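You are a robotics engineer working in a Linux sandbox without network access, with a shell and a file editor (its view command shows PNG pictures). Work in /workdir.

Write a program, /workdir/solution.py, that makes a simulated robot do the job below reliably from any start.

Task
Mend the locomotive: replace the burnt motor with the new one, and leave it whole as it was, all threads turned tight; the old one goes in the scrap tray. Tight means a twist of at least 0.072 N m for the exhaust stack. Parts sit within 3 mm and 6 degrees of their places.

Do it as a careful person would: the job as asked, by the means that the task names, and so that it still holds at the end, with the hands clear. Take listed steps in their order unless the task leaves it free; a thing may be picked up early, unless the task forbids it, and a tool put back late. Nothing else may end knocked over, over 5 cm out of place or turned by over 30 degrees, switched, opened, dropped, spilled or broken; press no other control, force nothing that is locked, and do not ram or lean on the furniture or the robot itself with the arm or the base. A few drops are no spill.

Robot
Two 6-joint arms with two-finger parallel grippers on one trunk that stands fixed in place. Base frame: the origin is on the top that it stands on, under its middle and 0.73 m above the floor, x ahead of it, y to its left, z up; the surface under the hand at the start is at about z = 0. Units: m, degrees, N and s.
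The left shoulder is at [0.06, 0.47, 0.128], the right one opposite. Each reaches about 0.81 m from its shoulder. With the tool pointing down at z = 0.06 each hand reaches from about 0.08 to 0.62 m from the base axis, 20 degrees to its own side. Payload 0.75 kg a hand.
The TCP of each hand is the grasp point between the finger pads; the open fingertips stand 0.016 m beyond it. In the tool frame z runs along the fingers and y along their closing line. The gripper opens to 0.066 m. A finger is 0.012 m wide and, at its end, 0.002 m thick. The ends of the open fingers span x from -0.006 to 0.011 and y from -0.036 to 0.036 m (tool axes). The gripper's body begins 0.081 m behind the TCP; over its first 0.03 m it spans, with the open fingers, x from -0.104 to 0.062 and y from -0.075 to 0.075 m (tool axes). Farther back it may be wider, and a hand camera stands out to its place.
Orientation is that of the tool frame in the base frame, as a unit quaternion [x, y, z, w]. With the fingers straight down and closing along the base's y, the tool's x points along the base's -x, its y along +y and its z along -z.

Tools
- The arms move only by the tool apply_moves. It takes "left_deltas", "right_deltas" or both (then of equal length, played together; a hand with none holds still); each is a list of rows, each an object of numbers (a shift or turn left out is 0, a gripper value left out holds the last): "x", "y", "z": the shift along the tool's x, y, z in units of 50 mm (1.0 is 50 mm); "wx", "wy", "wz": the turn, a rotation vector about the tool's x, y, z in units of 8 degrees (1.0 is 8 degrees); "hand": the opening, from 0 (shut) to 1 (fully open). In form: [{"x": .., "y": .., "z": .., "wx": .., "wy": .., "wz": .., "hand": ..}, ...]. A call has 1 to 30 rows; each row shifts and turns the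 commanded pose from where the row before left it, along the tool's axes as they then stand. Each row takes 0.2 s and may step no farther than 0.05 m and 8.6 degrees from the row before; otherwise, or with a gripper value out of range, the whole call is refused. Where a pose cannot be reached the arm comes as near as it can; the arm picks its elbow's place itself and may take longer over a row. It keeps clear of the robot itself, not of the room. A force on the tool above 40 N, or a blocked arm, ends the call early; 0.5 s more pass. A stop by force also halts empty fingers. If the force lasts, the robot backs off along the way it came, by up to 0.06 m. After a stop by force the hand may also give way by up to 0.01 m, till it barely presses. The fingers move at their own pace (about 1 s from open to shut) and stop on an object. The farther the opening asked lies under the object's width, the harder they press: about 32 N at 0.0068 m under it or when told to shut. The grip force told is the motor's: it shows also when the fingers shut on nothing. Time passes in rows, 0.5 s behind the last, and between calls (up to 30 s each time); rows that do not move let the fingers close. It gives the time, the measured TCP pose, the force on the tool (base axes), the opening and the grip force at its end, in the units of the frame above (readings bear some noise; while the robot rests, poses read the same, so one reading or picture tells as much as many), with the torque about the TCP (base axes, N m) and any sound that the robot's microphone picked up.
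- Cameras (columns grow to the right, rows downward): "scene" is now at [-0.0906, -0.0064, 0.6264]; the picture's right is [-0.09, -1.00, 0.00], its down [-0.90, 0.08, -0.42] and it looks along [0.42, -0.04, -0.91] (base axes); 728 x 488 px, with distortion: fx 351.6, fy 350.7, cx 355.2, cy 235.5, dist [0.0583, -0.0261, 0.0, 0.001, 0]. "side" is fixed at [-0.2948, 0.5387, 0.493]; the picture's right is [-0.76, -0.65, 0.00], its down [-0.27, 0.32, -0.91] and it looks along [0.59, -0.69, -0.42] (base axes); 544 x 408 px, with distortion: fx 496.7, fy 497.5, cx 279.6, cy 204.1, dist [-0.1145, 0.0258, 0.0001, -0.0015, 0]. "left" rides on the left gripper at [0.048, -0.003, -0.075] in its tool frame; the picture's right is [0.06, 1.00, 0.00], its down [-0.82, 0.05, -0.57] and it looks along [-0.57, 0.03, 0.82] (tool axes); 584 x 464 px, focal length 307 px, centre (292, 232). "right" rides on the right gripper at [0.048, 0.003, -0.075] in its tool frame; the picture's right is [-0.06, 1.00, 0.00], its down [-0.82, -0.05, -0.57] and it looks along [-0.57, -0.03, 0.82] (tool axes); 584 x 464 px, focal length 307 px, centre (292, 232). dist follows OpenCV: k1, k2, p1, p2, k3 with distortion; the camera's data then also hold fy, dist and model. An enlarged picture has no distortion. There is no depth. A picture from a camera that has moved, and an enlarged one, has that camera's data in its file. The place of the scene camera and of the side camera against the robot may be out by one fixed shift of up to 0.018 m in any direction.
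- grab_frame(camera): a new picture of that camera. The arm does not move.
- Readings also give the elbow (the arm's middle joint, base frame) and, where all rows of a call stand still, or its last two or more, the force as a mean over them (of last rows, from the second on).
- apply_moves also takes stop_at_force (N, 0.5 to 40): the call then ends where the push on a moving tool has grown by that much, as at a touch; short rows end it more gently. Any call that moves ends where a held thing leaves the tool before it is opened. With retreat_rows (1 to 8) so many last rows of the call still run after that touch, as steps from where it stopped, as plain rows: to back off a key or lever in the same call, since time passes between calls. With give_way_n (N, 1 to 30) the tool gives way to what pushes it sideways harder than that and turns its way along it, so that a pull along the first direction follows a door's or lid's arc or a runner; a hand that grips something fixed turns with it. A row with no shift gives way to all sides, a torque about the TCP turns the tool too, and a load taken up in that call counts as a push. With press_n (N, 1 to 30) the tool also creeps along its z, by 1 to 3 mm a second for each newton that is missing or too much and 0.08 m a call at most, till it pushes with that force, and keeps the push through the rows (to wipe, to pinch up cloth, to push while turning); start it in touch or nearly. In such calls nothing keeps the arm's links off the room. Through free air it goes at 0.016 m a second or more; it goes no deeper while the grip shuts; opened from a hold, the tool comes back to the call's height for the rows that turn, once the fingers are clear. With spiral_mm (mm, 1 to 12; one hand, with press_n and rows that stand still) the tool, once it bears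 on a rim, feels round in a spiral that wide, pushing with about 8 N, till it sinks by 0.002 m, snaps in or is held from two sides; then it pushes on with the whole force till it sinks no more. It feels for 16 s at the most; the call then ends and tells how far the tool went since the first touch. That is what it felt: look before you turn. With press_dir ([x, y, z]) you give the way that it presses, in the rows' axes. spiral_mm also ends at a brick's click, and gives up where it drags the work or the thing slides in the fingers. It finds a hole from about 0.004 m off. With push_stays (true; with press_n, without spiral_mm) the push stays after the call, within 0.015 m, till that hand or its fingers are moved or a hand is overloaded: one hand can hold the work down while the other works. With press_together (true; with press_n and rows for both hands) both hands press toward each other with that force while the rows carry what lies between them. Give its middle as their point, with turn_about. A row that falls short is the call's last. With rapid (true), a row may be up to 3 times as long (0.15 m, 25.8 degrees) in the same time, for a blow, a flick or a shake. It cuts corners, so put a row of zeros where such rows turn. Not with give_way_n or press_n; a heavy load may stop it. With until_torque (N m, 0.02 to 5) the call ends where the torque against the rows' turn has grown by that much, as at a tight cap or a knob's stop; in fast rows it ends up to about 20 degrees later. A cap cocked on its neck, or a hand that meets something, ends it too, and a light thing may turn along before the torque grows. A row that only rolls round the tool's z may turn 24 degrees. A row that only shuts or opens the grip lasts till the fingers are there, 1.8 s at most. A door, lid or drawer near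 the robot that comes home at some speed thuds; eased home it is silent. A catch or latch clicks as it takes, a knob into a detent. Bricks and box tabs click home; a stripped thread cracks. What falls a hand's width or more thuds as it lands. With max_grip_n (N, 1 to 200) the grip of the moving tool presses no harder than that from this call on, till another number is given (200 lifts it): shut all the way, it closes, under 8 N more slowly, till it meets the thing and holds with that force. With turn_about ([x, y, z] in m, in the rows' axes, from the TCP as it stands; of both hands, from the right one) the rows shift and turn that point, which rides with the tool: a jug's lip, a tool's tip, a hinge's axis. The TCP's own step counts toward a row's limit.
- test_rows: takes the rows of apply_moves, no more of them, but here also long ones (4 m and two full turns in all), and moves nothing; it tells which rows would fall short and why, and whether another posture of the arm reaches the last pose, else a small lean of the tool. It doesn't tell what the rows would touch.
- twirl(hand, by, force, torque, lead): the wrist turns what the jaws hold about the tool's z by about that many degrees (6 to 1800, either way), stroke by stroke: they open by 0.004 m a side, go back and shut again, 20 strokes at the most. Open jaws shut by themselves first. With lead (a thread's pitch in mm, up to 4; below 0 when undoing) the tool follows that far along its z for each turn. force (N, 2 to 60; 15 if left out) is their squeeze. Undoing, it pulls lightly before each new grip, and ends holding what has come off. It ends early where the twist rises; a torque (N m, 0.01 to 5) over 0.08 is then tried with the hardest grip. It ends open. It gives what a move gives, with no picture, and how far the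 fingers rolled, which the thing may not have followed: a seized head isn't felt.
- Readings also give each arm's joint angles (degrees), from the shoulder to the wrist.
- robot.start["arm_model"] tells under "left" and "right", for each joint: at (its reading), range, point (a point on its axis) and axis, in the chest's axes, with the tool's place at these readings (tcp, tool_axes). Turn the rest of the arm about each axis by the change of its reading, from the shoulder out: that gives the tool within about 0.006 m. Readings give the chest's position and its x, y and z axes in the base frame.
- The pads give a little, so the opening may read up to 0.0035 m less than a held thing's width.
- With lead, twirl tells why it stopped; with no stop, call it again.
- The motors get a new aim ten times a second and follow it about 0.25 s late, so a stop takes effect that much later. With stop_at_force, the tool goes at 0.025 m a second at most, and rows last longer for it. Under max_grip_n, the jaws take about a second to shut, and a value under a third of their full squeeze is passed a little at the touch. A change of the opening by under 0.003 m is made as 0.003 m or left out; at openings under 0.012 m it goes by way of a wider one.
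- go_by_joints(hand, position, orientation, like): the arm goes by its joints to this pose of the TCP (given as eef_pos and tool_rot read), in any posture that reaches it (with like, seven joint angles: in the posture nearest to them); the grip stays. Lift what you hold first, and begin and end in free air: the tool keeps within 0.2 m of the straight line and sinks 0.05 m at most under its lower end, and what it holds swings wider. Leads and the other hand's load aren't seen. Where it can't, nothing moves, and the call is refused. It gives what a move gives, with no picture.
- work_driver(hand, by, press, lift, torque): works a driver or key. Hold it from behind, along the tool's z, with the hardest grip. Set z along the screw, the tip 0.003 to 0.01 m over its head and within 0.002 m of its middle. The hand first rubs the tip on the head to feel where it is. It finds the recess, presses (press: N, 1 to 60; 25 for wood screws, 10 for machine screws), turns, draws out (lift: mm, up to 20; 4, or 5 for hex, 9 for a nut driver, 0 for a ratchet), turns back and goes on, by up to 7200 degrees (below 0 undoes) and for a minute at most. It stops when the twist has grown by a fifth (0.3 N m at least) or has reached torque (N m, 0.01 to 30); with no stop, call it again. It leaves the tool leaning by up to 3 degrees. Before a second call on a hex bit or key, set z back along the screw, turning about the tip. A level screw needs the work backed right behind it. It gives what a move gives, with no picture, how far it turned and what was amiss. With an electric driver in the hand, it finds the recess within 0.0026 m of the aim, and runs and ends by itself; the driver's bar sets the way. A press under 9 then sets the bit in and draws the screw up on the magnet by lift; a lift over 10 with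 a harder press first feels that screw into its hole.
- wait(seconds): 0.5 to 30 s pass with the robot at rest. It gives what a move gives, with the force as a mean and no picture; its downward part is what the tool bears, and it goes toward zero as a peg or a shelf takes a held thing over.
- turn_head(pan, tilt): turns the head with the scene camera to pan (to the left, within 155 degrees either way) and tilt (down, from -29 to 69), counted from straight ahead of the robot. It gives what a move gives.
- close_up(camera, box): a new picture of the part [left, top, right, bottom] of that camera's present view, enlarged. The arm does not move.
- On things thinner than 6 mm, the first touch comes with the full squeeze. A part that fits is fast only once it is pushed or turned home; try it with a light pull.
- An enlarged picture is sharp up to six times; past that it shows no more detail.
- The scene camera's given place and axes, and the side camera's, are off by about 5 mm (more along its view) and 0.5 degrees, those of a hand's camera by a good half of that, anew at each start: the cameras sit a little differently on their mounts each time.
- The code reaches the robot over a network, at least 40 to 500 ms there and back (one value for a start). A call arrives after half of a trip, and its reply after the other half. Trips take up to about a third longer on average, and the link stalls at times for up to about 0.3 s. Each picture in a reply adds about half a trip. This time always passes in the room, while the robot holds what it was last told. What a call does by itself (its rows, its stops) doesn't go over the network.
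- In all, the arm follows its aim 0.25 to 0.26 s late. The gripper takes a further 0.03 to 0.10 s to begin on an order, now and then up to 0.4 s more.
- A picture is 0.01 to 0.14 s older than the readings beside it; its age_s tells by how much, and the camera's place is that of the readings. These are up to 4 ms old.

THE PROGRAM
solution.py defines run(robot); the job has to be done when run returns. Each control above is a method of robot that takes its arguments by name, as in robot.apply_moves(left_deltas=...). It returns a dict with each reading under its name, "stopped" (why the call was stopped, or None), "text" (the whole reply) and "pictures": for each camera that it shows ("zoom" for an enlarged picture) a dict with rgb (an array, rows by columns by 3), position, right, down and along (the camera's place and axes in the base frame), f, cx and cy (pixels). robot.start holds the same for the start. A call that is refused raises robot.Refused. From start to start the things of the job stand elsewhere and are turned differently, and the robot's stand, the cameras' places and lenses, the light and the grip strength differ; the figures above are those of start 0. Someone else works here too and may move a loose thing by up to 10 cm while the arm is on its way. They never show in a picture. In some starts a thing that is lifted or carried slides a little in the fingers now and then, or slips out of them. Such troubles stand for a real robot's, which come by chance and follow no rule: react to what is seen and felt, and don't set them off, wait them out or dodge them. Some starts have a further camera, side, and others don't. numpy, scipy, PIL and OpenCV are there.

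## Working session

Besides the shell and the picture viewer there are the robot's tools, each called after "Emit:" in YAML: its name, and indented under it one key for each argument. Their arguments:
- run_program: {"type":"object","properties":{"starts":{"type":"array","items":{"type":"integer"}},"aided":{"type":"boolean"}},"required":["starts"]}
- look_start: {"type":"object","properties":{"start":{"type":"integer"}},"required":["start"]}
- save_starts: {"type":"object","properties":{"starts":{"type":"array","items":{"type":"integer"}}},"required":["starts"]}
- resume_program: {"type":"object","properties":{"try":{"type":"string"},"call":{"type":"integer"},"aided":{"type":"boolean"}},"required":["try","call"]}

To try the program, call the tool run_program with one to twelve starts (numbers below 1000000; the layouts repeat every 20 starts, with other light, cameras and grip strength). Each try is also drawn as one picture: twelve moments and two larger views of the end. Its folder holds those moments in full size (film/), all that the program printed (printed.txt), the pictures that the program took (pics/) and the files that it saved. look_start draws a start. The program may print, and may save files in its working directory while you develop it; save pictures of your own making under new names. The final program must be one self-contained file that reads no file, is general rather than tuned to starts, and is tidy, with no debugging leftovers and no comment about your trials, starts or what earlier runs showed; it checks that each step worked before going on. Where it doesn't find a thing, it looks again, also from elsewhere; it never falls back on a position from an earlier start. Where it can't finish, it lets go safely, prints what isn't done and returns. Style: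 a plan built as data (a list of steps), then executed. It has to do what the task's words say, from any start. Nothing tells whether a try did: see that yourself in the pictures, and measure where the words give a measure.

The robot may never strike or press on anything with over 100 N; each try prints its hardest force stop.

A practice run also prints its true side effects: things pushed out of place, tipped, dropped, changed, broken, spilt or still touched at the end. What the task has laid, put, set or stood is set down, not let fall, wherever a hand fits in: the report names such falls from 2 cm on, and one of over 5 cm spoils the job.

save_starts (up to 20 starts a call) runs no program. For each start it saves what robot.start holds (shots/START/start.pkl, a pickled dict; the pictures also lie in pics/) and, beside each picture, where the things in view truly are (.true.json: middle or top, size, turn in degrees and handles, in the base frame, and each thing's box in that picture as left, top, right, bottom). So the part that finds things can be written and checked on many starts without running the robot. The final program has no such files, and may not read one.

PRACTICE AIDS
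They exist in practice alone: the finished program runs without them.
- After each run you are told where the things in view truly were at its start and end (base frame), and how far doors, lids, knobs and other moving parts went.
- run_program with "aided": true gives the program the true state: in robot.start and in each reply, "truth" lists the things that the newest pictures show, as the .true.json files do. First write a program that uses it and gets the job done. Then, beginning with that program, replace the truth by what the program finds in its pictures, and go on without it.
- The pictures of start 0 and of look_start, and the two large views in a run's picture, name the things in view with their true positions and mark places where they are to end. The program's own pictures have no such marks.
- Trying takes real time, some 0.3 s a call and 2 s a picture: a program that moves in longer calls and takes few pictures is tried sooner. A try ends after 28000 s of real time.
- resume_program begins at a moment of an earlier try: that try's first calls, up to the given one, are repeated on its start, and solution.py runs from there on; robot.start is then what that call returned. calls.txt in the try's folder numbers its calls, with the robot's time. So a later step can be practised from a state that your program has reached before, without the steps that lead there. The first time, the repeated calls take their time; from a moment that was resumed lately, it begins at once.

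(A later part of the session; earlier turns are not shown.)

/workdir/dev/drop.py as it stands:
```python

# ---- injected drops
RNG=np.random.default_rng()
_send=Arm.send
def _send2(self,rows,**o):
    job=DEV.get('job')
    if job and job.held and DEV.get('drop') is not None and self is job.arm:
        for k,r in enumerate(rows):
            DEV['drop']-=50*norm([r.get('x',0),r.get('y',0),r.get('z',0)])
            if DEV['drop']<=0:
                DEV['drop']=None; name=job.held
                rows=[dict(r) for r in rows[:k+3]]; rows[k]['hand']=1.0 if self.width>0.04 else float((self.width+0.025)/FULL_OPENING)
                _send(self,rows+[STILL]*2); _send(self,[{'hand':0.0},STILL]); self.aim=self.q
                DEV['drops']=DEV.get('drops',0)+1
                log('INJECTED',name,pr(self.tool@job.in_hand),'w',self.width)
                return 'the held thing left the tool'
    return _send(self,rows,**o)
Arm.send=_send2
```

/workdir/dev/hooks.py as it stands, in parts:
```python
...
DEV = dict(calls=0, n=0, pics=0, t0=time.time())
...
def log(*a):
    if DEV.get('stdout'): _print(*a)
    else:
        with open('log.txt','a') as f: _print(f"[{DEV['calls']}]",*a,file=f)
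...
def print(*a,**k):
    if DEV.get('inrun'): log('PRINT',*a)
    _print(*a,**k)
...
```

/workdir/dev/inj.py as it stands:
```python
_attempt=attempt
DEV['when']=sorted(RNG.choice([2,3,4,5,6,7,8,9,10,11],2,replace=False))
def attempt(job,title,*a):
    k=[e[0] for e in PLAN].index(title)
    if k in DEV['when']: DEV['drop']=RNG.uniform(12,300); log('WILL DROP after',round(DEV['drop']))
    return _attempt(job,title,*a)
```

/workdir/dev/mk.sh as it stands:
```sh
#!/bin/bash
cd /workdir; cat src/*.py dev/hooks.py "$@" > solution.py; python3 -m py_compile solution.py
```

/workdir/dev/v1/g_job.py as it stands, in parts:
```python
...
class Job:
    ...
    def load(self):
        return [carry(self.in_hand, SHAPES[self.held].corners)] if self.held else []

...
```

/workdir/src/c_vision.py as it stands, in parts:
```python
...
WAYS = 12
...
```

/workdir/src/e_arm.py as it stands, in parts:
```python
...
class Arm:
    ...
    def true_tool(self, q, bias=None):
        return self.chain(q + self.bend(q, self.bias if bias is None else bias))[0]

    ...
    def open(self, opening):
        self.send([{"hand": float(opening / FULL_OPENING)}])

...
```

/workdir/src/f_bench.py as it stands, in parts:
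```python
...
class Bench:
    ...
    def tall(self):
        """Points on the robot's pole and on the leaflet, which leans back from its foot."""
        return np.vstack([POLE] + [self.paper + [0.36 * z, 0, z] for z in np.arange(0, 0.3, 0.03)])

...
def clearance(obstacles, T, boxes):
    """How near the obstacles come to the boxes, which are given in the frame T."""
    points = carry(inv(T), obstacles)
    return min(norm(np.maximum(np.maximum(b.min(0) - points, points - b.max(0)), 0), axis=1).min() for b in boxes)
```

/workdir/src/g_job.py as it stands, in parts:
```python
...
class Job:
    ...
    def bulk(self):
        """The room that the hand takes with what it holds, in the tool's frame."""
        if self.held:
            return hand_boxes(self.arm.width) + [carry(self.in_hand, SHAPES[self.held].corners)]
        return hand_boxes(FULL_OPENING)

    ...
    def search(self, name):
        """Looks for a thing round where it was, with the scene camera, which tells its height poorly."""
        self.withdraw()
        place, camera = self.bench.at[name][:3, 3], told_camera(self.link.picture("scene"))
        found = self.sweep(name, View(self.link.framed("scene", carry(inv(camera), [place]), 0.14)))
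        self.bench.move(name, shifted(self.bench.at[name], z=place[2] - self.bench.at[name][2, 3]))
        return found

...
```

```bash
cd /workdir/runs; python3 - <<'E'
import glob,re,collections,numpy as np
D=collections.defaultdict(list)
for f in sorted(glob.glob('04[26]*/log.txt')):
    for l in open(f):
        m=re.search(r'(L\d+) l (\w+) s=([\d.]+) c=([\d.]+) v=([\d.]+) (BAD)?',l)
        if m: D[m[2]].append((float(m[3])+0.5*float(m[4]),float(m[3]),float(m[4]),float(m[5]),f.split('/')[0],m[1],m[6]))
for k,v in D.items():
    ok=[x for x in v if not x[6]]
    print(k,len(v),'bad',len(v)-len(ok),'merit',np.percentile([x[0] for x in ok],[0,1,5,50]).round(2),'colour',np.percentile([x[2] for x in ok],[0,1,5,50]).round(2),'score',np.percentile([x[1] for x in ok],[0,1,5,50]).round(2))
    print('    low colour',[(x[1],x[2],x[4],x[5]) for x in sorted(ok,key=lambda x:x[2])[:5]])
    print('    bad',[(x[1],x[2],x[3],x[4],x[5]) for x in v if x[6] and not x[4] in('042_start56','042_start54')][:14])
E
```

```text
fingers 47 bad 0 merit [1.47 1.47 1.49 1.5 ] colour [1. 1. 1. 1.] score [0.97 0.97 0.99 1.  ]
    low colour [(0.98, 1.0, '042_start43', 'L005'), (1.0, 1.0, '042_start43', 'L016'), (0.99, 1.0, '042_start45', 'L005'), (1.0, 1.0, '042_start45', 'L015'), (1.0, 1.0, '042_start51', 'L005')]
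    bad []
rest 118 bad 0 merit [1.16 1.18 1.24 1.38] colour [0.75 0.76 0.8  0.9 ] score [0.73 0.78 0.82 0.93]
    low colour [(0.8, 0.75, '042_start43', 'L006'), (0.82, 0.76, '046_start63', 'L006'), (0.84, 0.78, '046_start74', 'L006'), (0.9, 0.79, '042_start55', 'L006'), (0.84, 0.8, '042_start51', 'L006')]
    bad []
motor 522 bad 1 merit [0.9  0.98 1.06 1.23] colour [0.3  0.36 0.41 0.65] score [0.57 0.71 0.76 0.89]
    low colour [(0.75, 0.3, '046_start60', 'L050'), (0.83, 0.31, '042_start43', 'L070'), (0.83, 0.31, '042_start43', 'L071'), (0.77, 0.32, '046_start60', 'L066'), (0.78, 0.34, '046_start60', 'L060')]
    bad [(0.01, 0.0, 3.1, '046_start60', 'L054')]
locomot 909 bad 37 merit [0.88 1.06 1.14 1.3 ] colour [0.43 0.63 0.72 0.89] score [0.54 0.69 0.73 0.87]
    low colour [(0.92, 0.43, '046_start78', 'L023'), (0.81, 0.53, '042_start52', 'L119'), (0.96, 0.59, '042_start58', 'L023'), (0.72, 0.59, '046_start67', 'L127'), (0.62, 0.6, '042_start43', 'L117')]
    bad [(0.1, 1.0, 0.2, '046_start63', 'L124'), (0.0, 1.0, 0.3, '046_start67', 'L130')]
stack 420 bad 3 merit [0.85 1.01 1.1  1.25] colour [0.57 0.61 0.8  0.93] score [0.44 0.54 0.64 0.79]
    low colour [(0.97, 0.57, '042_start53', 'L160'), (0.95, 0.59, '042_start53', 'L159'), (0.95, 0.59, '042_start57', 'L151'), (0.94, 0.6, '046_start78', 'L143'), (0.94, 0.61, '046_start78', 'L142')]
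    bad [(0.25, 0.91, 3.3, '042_start43', 'L136'), (0.38, 0.93, 3.4, '042_start59', 'L117'), (0.4, 0.62, 3.4, '046_start69', 'L130')]
bonnet 367 bad 0 merit [0.98 1.15 1.21 1.38] colour [0.52 0.54 0.66 0.92] score [0.64 0.79 0.87 0.9 ]
    low colour [(0.89, 0.52, '046_start78', 'L028'), (0.89, 0.52, '046_start78', 'L029'), (0.89, 0.53, '046_start78', 'L114'), (0.89, 0.53, '046_start78', 'L115'), (0.88, 0.55, '046_start78', 'L117')]
    bad []
pack 353 bad 2 merit [1.27 1.3  1.33 1.4 ] colour [0.72 0.73 0.77 0.9 ] score [0.77 0.81 0.88 0.96]
    low colour [(0.98, 0.72, '046_start64', 'L107'), (0.98, 0.72, '046_start64', 'L108'), (0.97, 0.73, '042_start57', 'L108'), (0.96, 0.73, '042_start57', 'L109'), (0.98, 0.73, '046_start64', 'L032')]
    bad [(0.07, 0.07, 8.1, '046_start62', 'L089'), (0.03, 0.16, 8.0, '046_start74', 'L103')]
clip 419 bad 2 merit [0.98 1.01 1.09 1.28] colour [0.47 0.61 0.71 0.94] score [0.54 0.6  0.69 0.83]
    low colour [(0.82, 0.47, '046_start67', 'L084'), (0.73, 0.54, '042_start45', 'L068'), (0.71, 0.55, '042_start45', 'L069'), (0.8, 0.55, '046_start67', 'L085'), (0.73, 0.61, '042_start43', 'L090')]
    bad [(0.0, 0.44, 13.0, '046_start63', 'L064'), (0.31, 0.45, 3.4, '046_start67', 'L079')]
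tray 67 bad 0 merit [1.02 1.04 1.13 1.28] colour [0.66 0.67 0.73 0.83] score [0.62 0.64 0.74 0.88]
    low colour [(0.91, 0.66, '046_start63', 'L040'), (0.91, 0.68, '042_start53', 'L047'), (0.92, 0.69, '046_start69', 'L043'), (0.76, 0.73, '046_start63', 'L045'), (0.76, 0.73, '046_start63', 'L046')]
    bad []
```

```bash
cd /workdir; cat >> dev/hooks.py <<'E'
_way=Job.way_to
def _way2(self,target,reach,share):
    r=_way(self,target,reach,share)
    DEV.setdefault('ways',[]).append((r[0],reach,share,r[1]))
    return r
Job.way_to=_way2
_travel=Job.travel
def _travel2(self,*a,**k):
    DEV['ways']=[]; b=self.bulk()
    try: return _travel(self,*a,**k)
    finally:
        if len(DEV['ways'])>1:
            c,reach,share,path=min(DEV['ways'],key=first)
            room=[round(1000*clearance(self.bench.tall(),self.arm.true_tool(q),b)) for q in path]
            log('   WAYS',len(DEV['ways']),round(c*1000),reach,share,'room',room[0],min(room),room[-1])
Job.travel=_travel2
E
awk 'length>120' src/*.py; python3 -m pyflakes <(cat src/*.py) 2>&1 | head; dev/mk.sh dev/drop.py dev/inj.py
```

```text
python3.13: No module named pyflakes
```

Emit:
run_program:
  starts: [70,82,88,80,81,85,87,91,92,93,95,99]
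  aided: true

```text
start 70: the program ran to its end; ended at 1551 s after 631 calls; force stops 0; side effects: none; picture: runs/047_start70/film.png
truly, at the start (base frame, m): diesel locomotive middle [0.333, -0.081, 0.056], turned -126.0 degrees; new motor middle [0.306, 0.227, 0.017], turned -90.0 degrees; engine bonnet middle [0.318, -0.102, 0.065], turned -126.0 degrees; exhaust stack middle [0.293, -0.136, 0.11], turned -126.0 degrees; scrap tray top [0.278, -0.302, 0.004], turned -125.0 degrees; scrap tray middle [0.278, -0.302, 0.013], turned -125.0 degrees; motor rest middle [0.306, 0.22, 0.005], turned -90.0 degrees; locomotive leaflet middle [0.597, 0.02, 0.133], turned -88.0 degrees
truly, at the end (base frame, m): diesel locomotive middle [0.332, -0.084, 0.056], turned -127.0 degrees; new motor middle [0.323, -0.097, 0.049], turned -127.0 degrees; engine bonnet middle [0.316, -0.105, 0.065], turned -127.0 degrees; exhaust stack middle [0.291, -0.138, 0.11], turned -3.0 degrees; burnt motor middle [0.276, -0.303, 0.015], turned -124.0 degrees; scrap tray top [0.278, -0.302, 0.004], turned -125.0 degrees; scrap tray middle [0.278, -0.302, 0.013], turned -125.0 degrees; motor rest middle [0.306, 0.22, 0.005], turned -90.0 degrees
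Trying to pull off the motor clip: the right hand was stopped: the held thing left the tool.
Trying to put the burnt motor in the scrap tray: the right hand was stopped: the held thing left the tool.
Trying to press the motor clip home: the motor clip does not go into its seat.
DONE

start 82: the program ran to its end; ended at 1640 s after 622 calls; force stops 0; side effects: none; picture: runs/047_start82/film.png
truly, at the start (base frame, m): diesel locomotive middle [0.181, -0.067, 0.056], turned -70.0 degrees; new motor middle [0.106, 0.227, 0.017], turned -90.0 degrees; engine bonnet middle [0.19, -0.091, 0.065], turned -70.0 degrees; exhaust stack middle [0.204, -0.131, 0.11], turned -70.0 degrees; scrap tray top [0.155, -0.291, 0.004], turned -91.0 degrees; scrap tray middle [0.155, -0.291, 0.013], turned -91.0 degrees; locomotive leaflet middle [0.426, -0.097, 0.133], turned -89.0 degrees
truly, at the end (base frame, m): diesel locomotive middle [0.182, -0.07, 0.056], turned -69.0 degrees; new motor middle [0.187, -0.083, 0.049], turned -70.0 degrees; engine bonnet middle [0.191, -0.094, 0.065], turned -69.0 degrees; exhaust stack middle [0.206, -0.133, 0.11], turned 107.0 degrees; burnt motor middle [0.15, -0.295, 0.015], turned -91.0 degrees; scrap tray top [0.155, -0.292, 0.004], turned -91.0 degrees; scrap tray middle [0.155, -0.292, 0.013], turned -91.0 degrees; motor rest middle [0.106, 0.22, 0.005], turned -90.0 degrees; locomotive leaflet middle [0.426, -0.097, 0.133], turned -89.0 degrees
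Trying to lift off the bonnet: the right hand was stopped: the held thing left the tool.
solution.py:1478: UserWarning: Gimbal lock detected. Setting third angle to zero since it is not possible to uniquely determine all angles.
  best = max(best, self.study(name, lead), key=first)
Trying to fit the new motor: the right hand was stopped: the held thing left the tool.
DONE

start 88: the program ran to its end; ended at 1925 s after 753 calls; force stops 0; side effects: none; picture: runs/047_start88/film.png
truly, at the start (base frame, m): diesel locomotive middle [0.21, -0.009, 0.056], turned -11.0 degrees; new motor middle [0.206, 0.227, 0.017], turned -90.0 degrees; engine bonnet middle [0.235, -0.014, 0.065], turned -11.0 degrees; exhaust stack middle [0.276, -0.023, 0.11], turned -11.0 degrees; scrap tray top [0.212, -0.336, 0.004], turned -83.0 degrees; locomotive leaflet middle [0.459, -0.131, 0.133], turned -91.0 degrees; motor rest middle [0.206, 0.22, 0.005], turned -90.0 degrees; scrap tray middle [0.212, -0.336, 0.013], turned -83.0 degrees
truly, at the end (base frame, m): diesel locomotive middle [0.211, -0.01, 0.056], turned -11.0 degrees; new motor middle [0.225, -0.012, 0.049], turned -11.0 degrees; engine bonnet middle [0.236, -0.015, 0.065], turned -11.0 degrees; exhaust stack middle [0.277, -0.024, 0.11], turned -128.0 degrees; burnt motor middle [0.209, -0.338, 0.015], turned -83.0 degrees; scrap tray top [0.212, -0.336, 0.004], turned -83.0 degrees; scrap tray middle [0.212, -0.336, 0.013], turned -83.0 degrees; motor rest middle [0.206, 0.22, 0.005], turned -90.0 degrees; locomotive leaflet middle [0.459, -0.131, 0.133], turned -91.0 degrees
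Trying to lift out the battery pack: the right hand was stopped: the held thing left the tool.
Trying to press the motor clip home: the motor clip has slid in the fingers.
Trying to press the motor clip home: the new motor does not sit right.
Trying to press the motor clip home: the new motor does not sit right.
Trying to fit the battery pack: the right hand was stopped: the held thing left the tool.
DONE

start 80: the program ran to its end; ended at 40 s after 22 calls; force stops 0; side effects: none; picture: runs/047_start80/film.png
truly, at the start (base frame, m): diesel locomotive middle [0.217, -0.034, 0.056], turned -66.0 degrees; new motor middle [0.206, 0.227, 0.017], turned -90.0 degrees; engine bonnet middle [0.228, -0.058, 0.065], turned -66.0 degrees; exhaust stack middle [0.245, -0.096, 0.11], turned -66.0 degrees; scrap tray top [0.258, -0.271, 0.004], turned -107.0 degrees; locomotive leaflet middle [0.469, -0.071, 0.133], turned -86.0 degrees; motor rest middle [0.206, 0.22, 0.005], turned -90.0 degrees; scrap tray middle [0.258, -0.271, 0.013], turned -107.0 degrees
truly, at the end (base frame, m): diesel locomotive middle [0.217, -0.034, 0.056], turned -66.0 degrees; new motor middle [0.206, 0.227, 0.017], turned -90.0 degrees; engine bonnet middle [0.228, -0.058, 0.065], turned -66.0 degrees; exhaust stack middle [0.245, -0.096, 0.11], turned -66.0 degrees; scrap tray top [0.258, -0.271, 0.004], turned -107.0 degrees; locomotive leaflet middle [0.469, -0.071, 0.133], turned -86.0 degrees; scrap tray middle [0.258, -0.271, 0.013], turned -107.0 degrees; motor rest middle [0.206, 0.22, 0.005], turned -90.0 degrees
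Trying to find the things: the left hand was stopped: stopped in row 20 (left hand): the arm was blocked; the commanded pose is now the measured one.
Trying to find the things: the left hand cannot get there.
Trying to find the things: the left hand cannot get there.
Trying to find the things: the left hand cannot get there.
Trying to find the things: the left hand cannot get there.
Trying to find the things: the left hand cannot get there.
Trying to find the things: the left hand cannot get there.
Trying to find the things: the left hand cannot get there.
GAVE UP at find the things

start 81: the program ran to its end; ended at 1452 s after 615 calls; force stops 0; side effects: none; picture: runs/047_start81/film.png
truly, at the start (base frame, m): diesel locomotive middle [0.16, -0.055, 0.056], turned -84.0 degrees; new motor middle [0.256, 0.227, 0.017], turned -90.0 degrees; engine bonnet middle [0.163, -0.081, 0.065], turned -84.0 degrees; exhaust stack middle [0.167, -0.123, 0.11], turned -84.0 degrees; scrap tray top [0.254, -0.305, 0.004], turned -88.0 degrees; motor rest middle [0.256, 0.22, 0.005], turned -90.0 degrees; scrap tray middle [0.254, -0.305, 0.013], turned -88.0 degrees; locomotive leaflet middle [0.56, -0.139, 0.133], turned -85.0 degrees
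truly, at the end (base frame, m): diesel locomotive middle [0.16, -0.057, 0.056], turned -85.0 degrees; new motor middle [0.161, -0.072, 0.049], turned -85.0 degrees; engine bonnet middle [0.163, -0.083, 0.065], turned -85.0 degrees; exhaust stack middle [0.167, -0.125, 0.11], turned 51.0 degrees; burnt motor middle [0.249, -0.303, 0.015], turned -88.0 degrees; scrap tray top [0.254, -0.304, 0.004], turned -88.0 degrees; scrap tray middle [0.254, -0.304, 0.013], turned -88.0 degrees; motor rest middle [0.256, 0.22, 0.005], turned -90.0 degrees; locomotive leaflet middle [0.56, -0.139, 0.133], turned -85.0 degrees
Trying to lift out the battery pack: the right hand was stopped: the held thing left the tool.
Trying to pull off the motor clip: the right hand was stopped: the held thing left the tool.
Trying to fit the new motor: the new motor has slid in the fingers.
Trying to press the motor clip home: the motor clip does not go into its seat.
DONE

start 85: the program ran to its end; ended at 1450 s after 582 calls; force stops 0; side effects: none; picture: runs/047_start85/film.png
truly, at the start (base frame, m): diesel locomotive middle [0.158, -0.075, 0.056], turned -80.0 degrees; new motor middle [0.206, 0.227, 0.017], turned -90.0 degrees; engine bonnet middle [0.162, -0.1, 0.065], turned -80.0 degrees; exhaust stack middle [0.17, -0.142, 0.11], turned -80.0 degrees; scrap tray top [0.185, -0.319, 0.004], turned -62.0 degrees; scrap tray middle [0.185, -0.319, 0.013], turned -62.0 degrees; motor rest middle [0.206, 0.22, 0.005], turned -90.0 degrees; locomotive leaflet middle [0.456, -0.075, 0.133], turned -80.0 degrees
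truly, at the end (base frame, m): diesel locomotive middle [0.16, -0.077, 0.056], turned -82.0 degrees; new motor middle [0.164, -0.091, 0.049], turned -82.0 degrees; engine bonnet middle [0.164, -0.102, 0.065], turned -82.0 degrees; exhaust stack middle [0.17, -0.144, 0.11], turned 69.0 degrees; burnt motor middle [0.183, -0.321, 0.015], turned -62.0 degrees; scrap tray top [0.185, -0.319, 0.004], turned -62.0 degrees; scrap tray middle [0.185, -0.319, 0.013], turned -62.0 degrees; motor rest middle [0.206, 0.22, 0.005], turned -90.0 degrees; locomotive leaflet middle [0.456, -0.075, 0.133], turned -80.0 degrees
Trying to fit the new motor: the right hand was stopped: the held thing left the tool.
Trying to fit the bonnet: the right hand was stopped: the held thing left the tool.
DONE

start 87: the program ran to its end; ended at 1357 s after 555 calls; force stops 1, the hardest at 42 N; side effects: none; picture: runs/047_start87/film.png
truly, at the start (base frame, m): diesel locomotive middle [0.221, -0.056, 0.056], turned -119.0 degrees; new motor middle [0.206, 0.227, 0.017], turned -90.0 degrees; engine bonnet middle [0.209, -0.079, 0.065], turned -119.0 degrees; exhaust stack middle [0.188, -0.115, 0.11], turned -119.0 degrees; scrap tray top [0.259, -0.351, 0.004], turned -89.0 degrees; scrap tray middle [0.259, -0.351, 0.013], turned -89.0 degrees; motor rest middle [0.206, 0.22, 0.005], turned -90.0 degrees
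truly, at the end (base frame, m): diesel locomotive middle [0.221, -0.058, 0.056], turned -119.0 degrees; new motor middle [0.214, -0.071, 0.049], turned -118.0 degrees; engine bonnet middle [0.209, -0.081, 0.065], turned -119.0 degrees; exhaust stack middle [0.188, -0.118, 0.11], turned 0.0 degrees; burnt motor middle [0.253, -0.347, 0.015], turned -89.0 degrees; scrap tray top [0.258, -0.348, 0.004], turned -89.0 degrees; scrap tray middle [0.258, -0.348, 0.013], turned -89.0 degrees; motor rest middle [0.206, 0.22, 0.005], turned -90.0 degrees
Trying to lift out the battery pack: the right hand was stopped: the held thing left the tool.
Trying to fit the bonnet: the right hand was stopped: the held thing left the tool.
Trying to fit the bonnet: the right hand was stopped: stopped in row 12 (right hand): the force on the tool passed its limit at 42 N (the readings are from after the stop); the commanded pose is now the measured one.
DONE

start 91: the program ran to its end; ended at 1559 s after 607 calls; force stops 0; side effects: none; picture: runs/047_start91/film.png
truly, at the start (base frame, m): diesel locomotive middle [0.331, -0.019, 0.056], turned -104.0 degrees; new motor middle [0.256, 0.227, 0.017], turned -90.0 degrees; engine bonnet middle [0.325, -0.044, 0.065], turned -104.0 degrees; exhaust stack middle [0.315, -0.085, 0.11], turned -104.0 degrees; scrap tray top [0.249, -0.312, 0.004], turned -97.0 degrees; locomotive leaflet middle [0.557, 0.036, 0.133], turned -91.0 degrees; scrap tray middle [0.249, -0.312, 0.013], turned -97.0 degrees; motor rest middle [0.256, 0.22, 0.005], turned -90.0 degrees
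truly, at the end (base frame, m): diesel locomotive middle [0.331, -0.023, 0.056], turned -106.0 degrees; new motor middle [0.327, -0.037, 0.049], turned -106.0 degrees; engine bonnet middle [0.324, -0.049, 0.065], turned -106.0 degrees; exhaust stack middle [0.313, -0.089, 0.11], turned 41.0 degrees; burnt motor middle [0.247, -0.313, 0.015], turned -98.0 degrees; scrap tray top [0.249, -0.312, 0.004], turned -97.0 degrees; scrap tray middle [0.249, -0.312, 0.013], turned -97.0 degrees; motor rest middle [0.256, 0.22, 0.005], turned -90.0 degrees
Trying to press the motor clip home: the right hand was stopped: the held thing left the tool.
Trying to fit the battery pack: the battery pack is not where it was.
DONE

start 92: the program ran to its end; ended at 1164 s after 489 calls; force stops 0; side effects: none; picture: runs/047_start92/film.png
truly, at the start (base frame, m): diesel locomotive middle [0.234, -0.039, 0.056], turned -114.0 degrees; new motor middle [0.306, 0.227, 0.017], turned -90.0 degrees; engine bonnet middle [0.223, -0.063, 0.065], turned -114.0 degrees; exhaust stack middle [0.206, -0.101, 0.11], turned -114.0 degrees; scrap tray top [0.294, -0.304, 0.004], turned -112.0 degrees; motor rest middle [0.306, 0.22, 0.005], turned -90.0 degrees; scrap tray middle [0.294, -0.304, 0.013], turned -112.0 degrees; locomotive leaflet middle [0.623, -0.107, 0.133], turned -88.0 degrees
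truly, at the end (base frame, m): diesel locomotive middle [0.232, -0.041, 0.056], turned -115.0 degrees; new motor middle [0.226, -0.054, 0.049], turned -115.0 degrees; engine bonnet middle [0.221, -0.064, 0.065], turned -115.0 degrees; exhaust stack middle [0.204, -0.102, 0.11], turned -45.0 degrees; burnt motor middle [0.289, -0.302, 0.015], turned -112.0 degrees; scrap tray top [0.294, -0.303, 0.004], turned -112.0 degrees; scrap tray middle [0.294, -0.303, 0.013], turned -112.0 degrees; motor rest middle [0.306, 0.22, 0.005], turned -90.0 degrees
Trying to lift out the battery pack: the right hand was stopped: the held thing left the tool.
Trying to put the burnt motor in the scrap tray: the right hand was stopped: the held thing left the tool.
DONE

start 93: the program ran to its end; ended at 903 s after 241 calls; force stops 4, the hardest at 40 N; side effects: none; picture: runs/047_start93/film.png
truly, at the start (base frame, m): diesel locomotive middle [0.404, -0.095, 0.056], turned -56.0 degrees; new motor middle [0.306, 0.227, 0.017], turned -90.0 degrees; engine bonnet middle [0.418, -0.117, 0.065], turned -56.0 degrees; exhaust stack middle [0.442, -0.152, 0.11], turned -56.0 degrees; scrap tray top [0.32, -0.348, 0.004], turned -115.0 degrees; motor rest middle [0.306, 0.22, 0.005], turned -90.0 degrees; scrap tray middle [0.32, -0.348, 0.013], turned -115.0 degrees; locomotive leaflet middle [0.618, -0.071, 0.133], turned -90.0 degrees
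truly, at the end (base frame, m): diesel locomotive middle [0.383, -0.095, 0.056], turned -85.0 degrees; new motor middle [0.175, 0.001, 0.011], turned -89.0 degrees; engine bonnet middle [0.385, -0.121, 0.065], turned -85.0 degrees; exhaust stack middle [0.245, -0.23, 0.01], turned -74.0 degrees; scrap tray top [0.32, -0.348, 0.004], turned -115.0 degrees; locomotive leaflet middle [0.618, -0.071, 0.133], turned -90.0 degrees; motor rest middle [0.306, 0.22, 0.005], turned -90.0 degrees; scrap tray middle [0.32, -0.348, 0.013], turned -115.0 degrees
Trying to unscrew the exhaust stack: the right hand was stopped: the held thing left the tool.
Trying to unscrew the exhaust stack: the right hand was stopped: stopped in row 6 (right hand): the force on the tool passed its limit at 40 N (the readings are from after the stop); the commanded pose is now the measured one.
Trying to unscrew the exhaust stack: the right hand did not get where it was sent.
Trying to unscrew the exhaust stack: the right hand did not get where it was sent.
Trying to unscrew the exhaust stack: the right hand was stopped: stopped in row 6 (right hand): the force on the tool passed its limit at 40 N (the readings are from after the stop); the commanded pose is now the measured one.
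Trying to unscrew the exhaust stack: the right hand was stopped: stopped in row 5 (right hand): the force on the tool passed its limit at 40 N (the readings are from after the stop); the commanded pose is now the measured one.
Trying to unscrew the exhaust stack: the right hand did not get where it was sent.
Trying to unscrew the exhaust stack: the right hand was stopped: stopped in row 7 (right hand): the force on the tool passed its limit at 40 N (the readings are from after the stop); the commanded pose is now the measured one.
GAVE UP at unscrew the exhaust stack

start 95: the program ran to its end; ended at 1766 s after 698 calls; force stops 0; side effects: none; picture: runs/047_start95/film.png
truly, at the start (base frame, m): diesel locomotive middle [0.292, -0.056, 0.056], turned -72.0 degrees; new motor middle [0.306, 0.227, 0.017], turned -90.0 degrees; engine bonnet middle [0.3, -0.08, 0.065], turned -72.0 degrees; exhaust stack middle [0.313, -0.12, 0.11], turned -72.0 degrees; scrap tray top [0.284, -0.304, 0.004], turned -81.0 degrees; scrap tray middle [0.284, -0.304, 0.013], turned -81.0 degrees; locomotive leaflet middle [0.563, -0.082, 0.133], turned -108.0 degrees; motor rest middle [0.306, 0.22, 0.005], turned -90.0 degrees
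truly, at the end (base frame, m): diesel locomotive middle [0.294, -0.058, 0.056], turned -74.0 degrees; new motor middle [0.299, -0.071, 0.049], turned -74.0 degrees; engine bonnet middle [0.301, -0.083, 0.065], turned -74.0 degrees; exhaust stack middle [0.313, -0.123, 0.11], turned 104.0 degrees; burnt motor middle [0.279, -0.3, 0.015], turned -81.0 degrees; scrap tray top [0.284, -0.304, 0.004], turned -81.0 degrees; scrap tray middle [0.284, -0.304, 0.013], turned -81.0 degrees; motor rest middle [0.306, 0.22, 0.005], turned -90.0 degrees
Trying to lift off the bonnet: the right hand was stopped: stopped in row 8 (right hand): the held thing left the tool; the commanded pose is now the measured one.
Trying to put the burnt motor in the scrap tray: the right hand was stopped: the held thing left the tool.
Trying to fit the new motor: the new motor has slid in the fingers.
Trying to press the motor clip home: the motor clip has slid in the fingers.
Trying to fit the battery pack: the right hand was stopped: the held thing left the tool.
DONE

start 99: the program ran to its end; ended at 2157 s after 939 calls; force stops 0; side effects: gd bonnet is still touched; picture: runs/047_start99/film.png
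truly, at the start (base frame, m): diesel locomotive middle [0.283, -0.022, 0.056], turned -126.0 degrees; new motor middle [0.306, 0.227, 0.017], turned -90.0 degrees; engine bonnet middle [0.268, -0.043, 0.065], turned -126.0 degrees; exhaust stack middle [0.243, -0.077, 0.11], turned -126.0 degrees; scrap tray top [0.294, -0.333, 0.004], turned -95.0 degrees; scrap tray middle [0.294, -0.333, 0.013], turned -95.0 degrees; motor rest middle [0.306, 0.22, 0.005], turned -90.0 degrees; locomotive leaflet middle [0.575, -0.012, 0.133], turned -92.0 degrees
truly, at the end (base frame, m): diesel locomotive middle [0.283, -0.023, 0.056], turned -126.0 degrees; new motor middle [0.274, -0.035, 0.049], turned -126.0 degrees; battery pack middle [0.27, -0.041, 0.072], turned -126.0 degrees; engine bonnet middle [0.268, -0.044, 0.074], turned 54.0 degrees; motor clip middle [0.27, -0.041, 0.053], turned -126.0 degrees; exhaust stack middle [0.166, -0.17, 0.018], turned 165.0 degrees; burnt motor middle [0.291, -0.332, 0.015], turned -95.0 degrees; scrap tray top [0.294, -0.333, 0.004], turned -95.0 degrees; motor rest middle [0.306, 0.22, 0.005], turned -90.0 degrees; locomotive leaflet middle [0.576, -0.012, 0.133], turned -92.0 degrees; scrap tray middle [0.294, -0.333, 0.013], turned -95.0 degrees
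Trying to lift off the bonnet: the right hand was stopped: the held thing left the tool.
solution.py:1478: UserWarning: Gimbal lock detected. Setting third angle to zero since it is not possible to uniquely determine all angles.
  best = max(best, self.study(name, lead), key=first)
Trying to fit the bonnet: the right hand was stopped: the held thing left the tool.
Trying to fit the bonnet: the engine bonnet is not where it was.
Trying to fit the bonnet: the engine bonnet has slid in the fingers.
Trying to fit the bonnet: the engine bonnet does not go into its seat.
Trying to fit the bonnet: the engine bonnet does not go into its seat.
Trying to fit the bonnet: the engine bonnet does not go into its seat.
Trying to fit the bonnet: the engine bonnet does not go into its seat.
Trying to fit the bonnet: the engine bonnet does not go into its seat.
GAVE UP at fit the bonnet
```

```bash
cd /workdir/runs; cut -c1-250 047_start80/log.txt | head -12; cut -c1-260 047_start80/trace.txt | head -5; python3 - <<'E'
import pickle
s=pickle.load(open('/workdir/runs/047_start80/S0.pkl','rb'))['start']
for k in s:
    if k.startswith(('left','right')): print(k,s[k])
E
```

```text
[0] === STEP 0 find the things sim 0.0 real 0 pics 0
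[1] STOPPED apply_moves stopped in row 20 (left hand): the arm was blocked; the commanded pose is now the measured one
[1] TEXT apply_moves ['stops so far: 1', 'stopped in row 20 (left hand): the arm was blocked; the commanded pose is now the measured one']
[1] PRINT Trying to find the things: the left hand was stopped: stopped in row 20 (left hand): the arm was blocked; the commanded pose is now the measured one.
[1]   recover left
[2] TEXT wait ['stops so far: 1']
[3] TEXT apply_moves ['stops so far: 1']
[4] TEXT apply_moves ['stops so far: 1']
[4] PRINT Trying to find the things: the left hand cannot get there.
[4]   recover left
[5] TEXT wait ['stops so far: 1']
[6] TEXT apply_moves ['stops so far: 1']
1 apply 20 l 5.4 [470.4 188.8 298.6] F [-6.7, 5.0, -5.9] T [0.15, 0.16, 0.03] w 0.0661 0.2 q [ 33.7  46.1   1.    2.2 127.1  23.1] aim [ 17.8 -23.9 107.5  -0.   96.4  -0. ]  
2 wait 0 l 7.4 [470.5 188.8 298.4] F [-5.4, 3.8, -5.0] T [0.16, 0.15, 0.01] w 0.0661 0.0 q [ 33.7  46.1   1.1   2.3 127.1  23.1] aim [ 33.7  45.9   1.5   2.2 126.9  23.1]  
3 apply 1 l 8.8 [470.5 188.8 298.3] F [-4.1, 3.2, -4.6] T [0.15, 0.13, 0.06] w 0.0661 0.0 q [ 33.7  46.1   1.1   2.3 127.1  23.1] aim [ 33.7  46.    1.3   2.2 127.   23.1]  
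4 apply 1 l 10.0 [470.6 188.8 298.2] F [-5.0, 2.9, -3.9] T [0.11, 0.14, 0.02] w 0.0661 0.1 q [ 33.7  46.1   1.2   2.3 127.1  23.1] aim [ 33.7  46.    1.3   2.2 127.   23.1]  
5 wait 0 l 12.5 [470.7 188.8 297.8] F [-4.5, 2.8, -3.1] T [0.14, 0.1, 0.08] w 0.0661 0.0 q [ 33.7  46.1   1.2   2.3 127.   23.1] aim [ 33.7  46.    1.3   2.2 127.   23.1]  
left_eef_pos [0.2904, 0.0082, 0.2445]
left_tool_rot [0.001, 1.0, 0.002, 0.0]
left_ft_force [0.0, 0.1, -0.1]
left_torque [0.05, 0.03, 0.01]
left_gripper_width 0.0661
left_grip_force 0.1
left_joint angles [63.5, 47.7, 0.0, 10.4, 0.0, 122.1, 63.4]
left_elbow [0.177, 0.2361, 0.2859]
right_eef_pos [0.3953, -0.4207, 0.2789]
right_tool_rot [-0.001, 1.0, 0.0, -0.005]
right_ft_force [-0.7, -0.9, -0.3]
right_torque [0.01, -0.05, 0.0]
right_gripper_width 0.0661
right_grip_force 0.1
right_joint angles [8.3, -2.8, 0.0, 83.6, 0.1, 99.9, 8.2]
right_elbow [0.104, -0.4639, 0.431]
```

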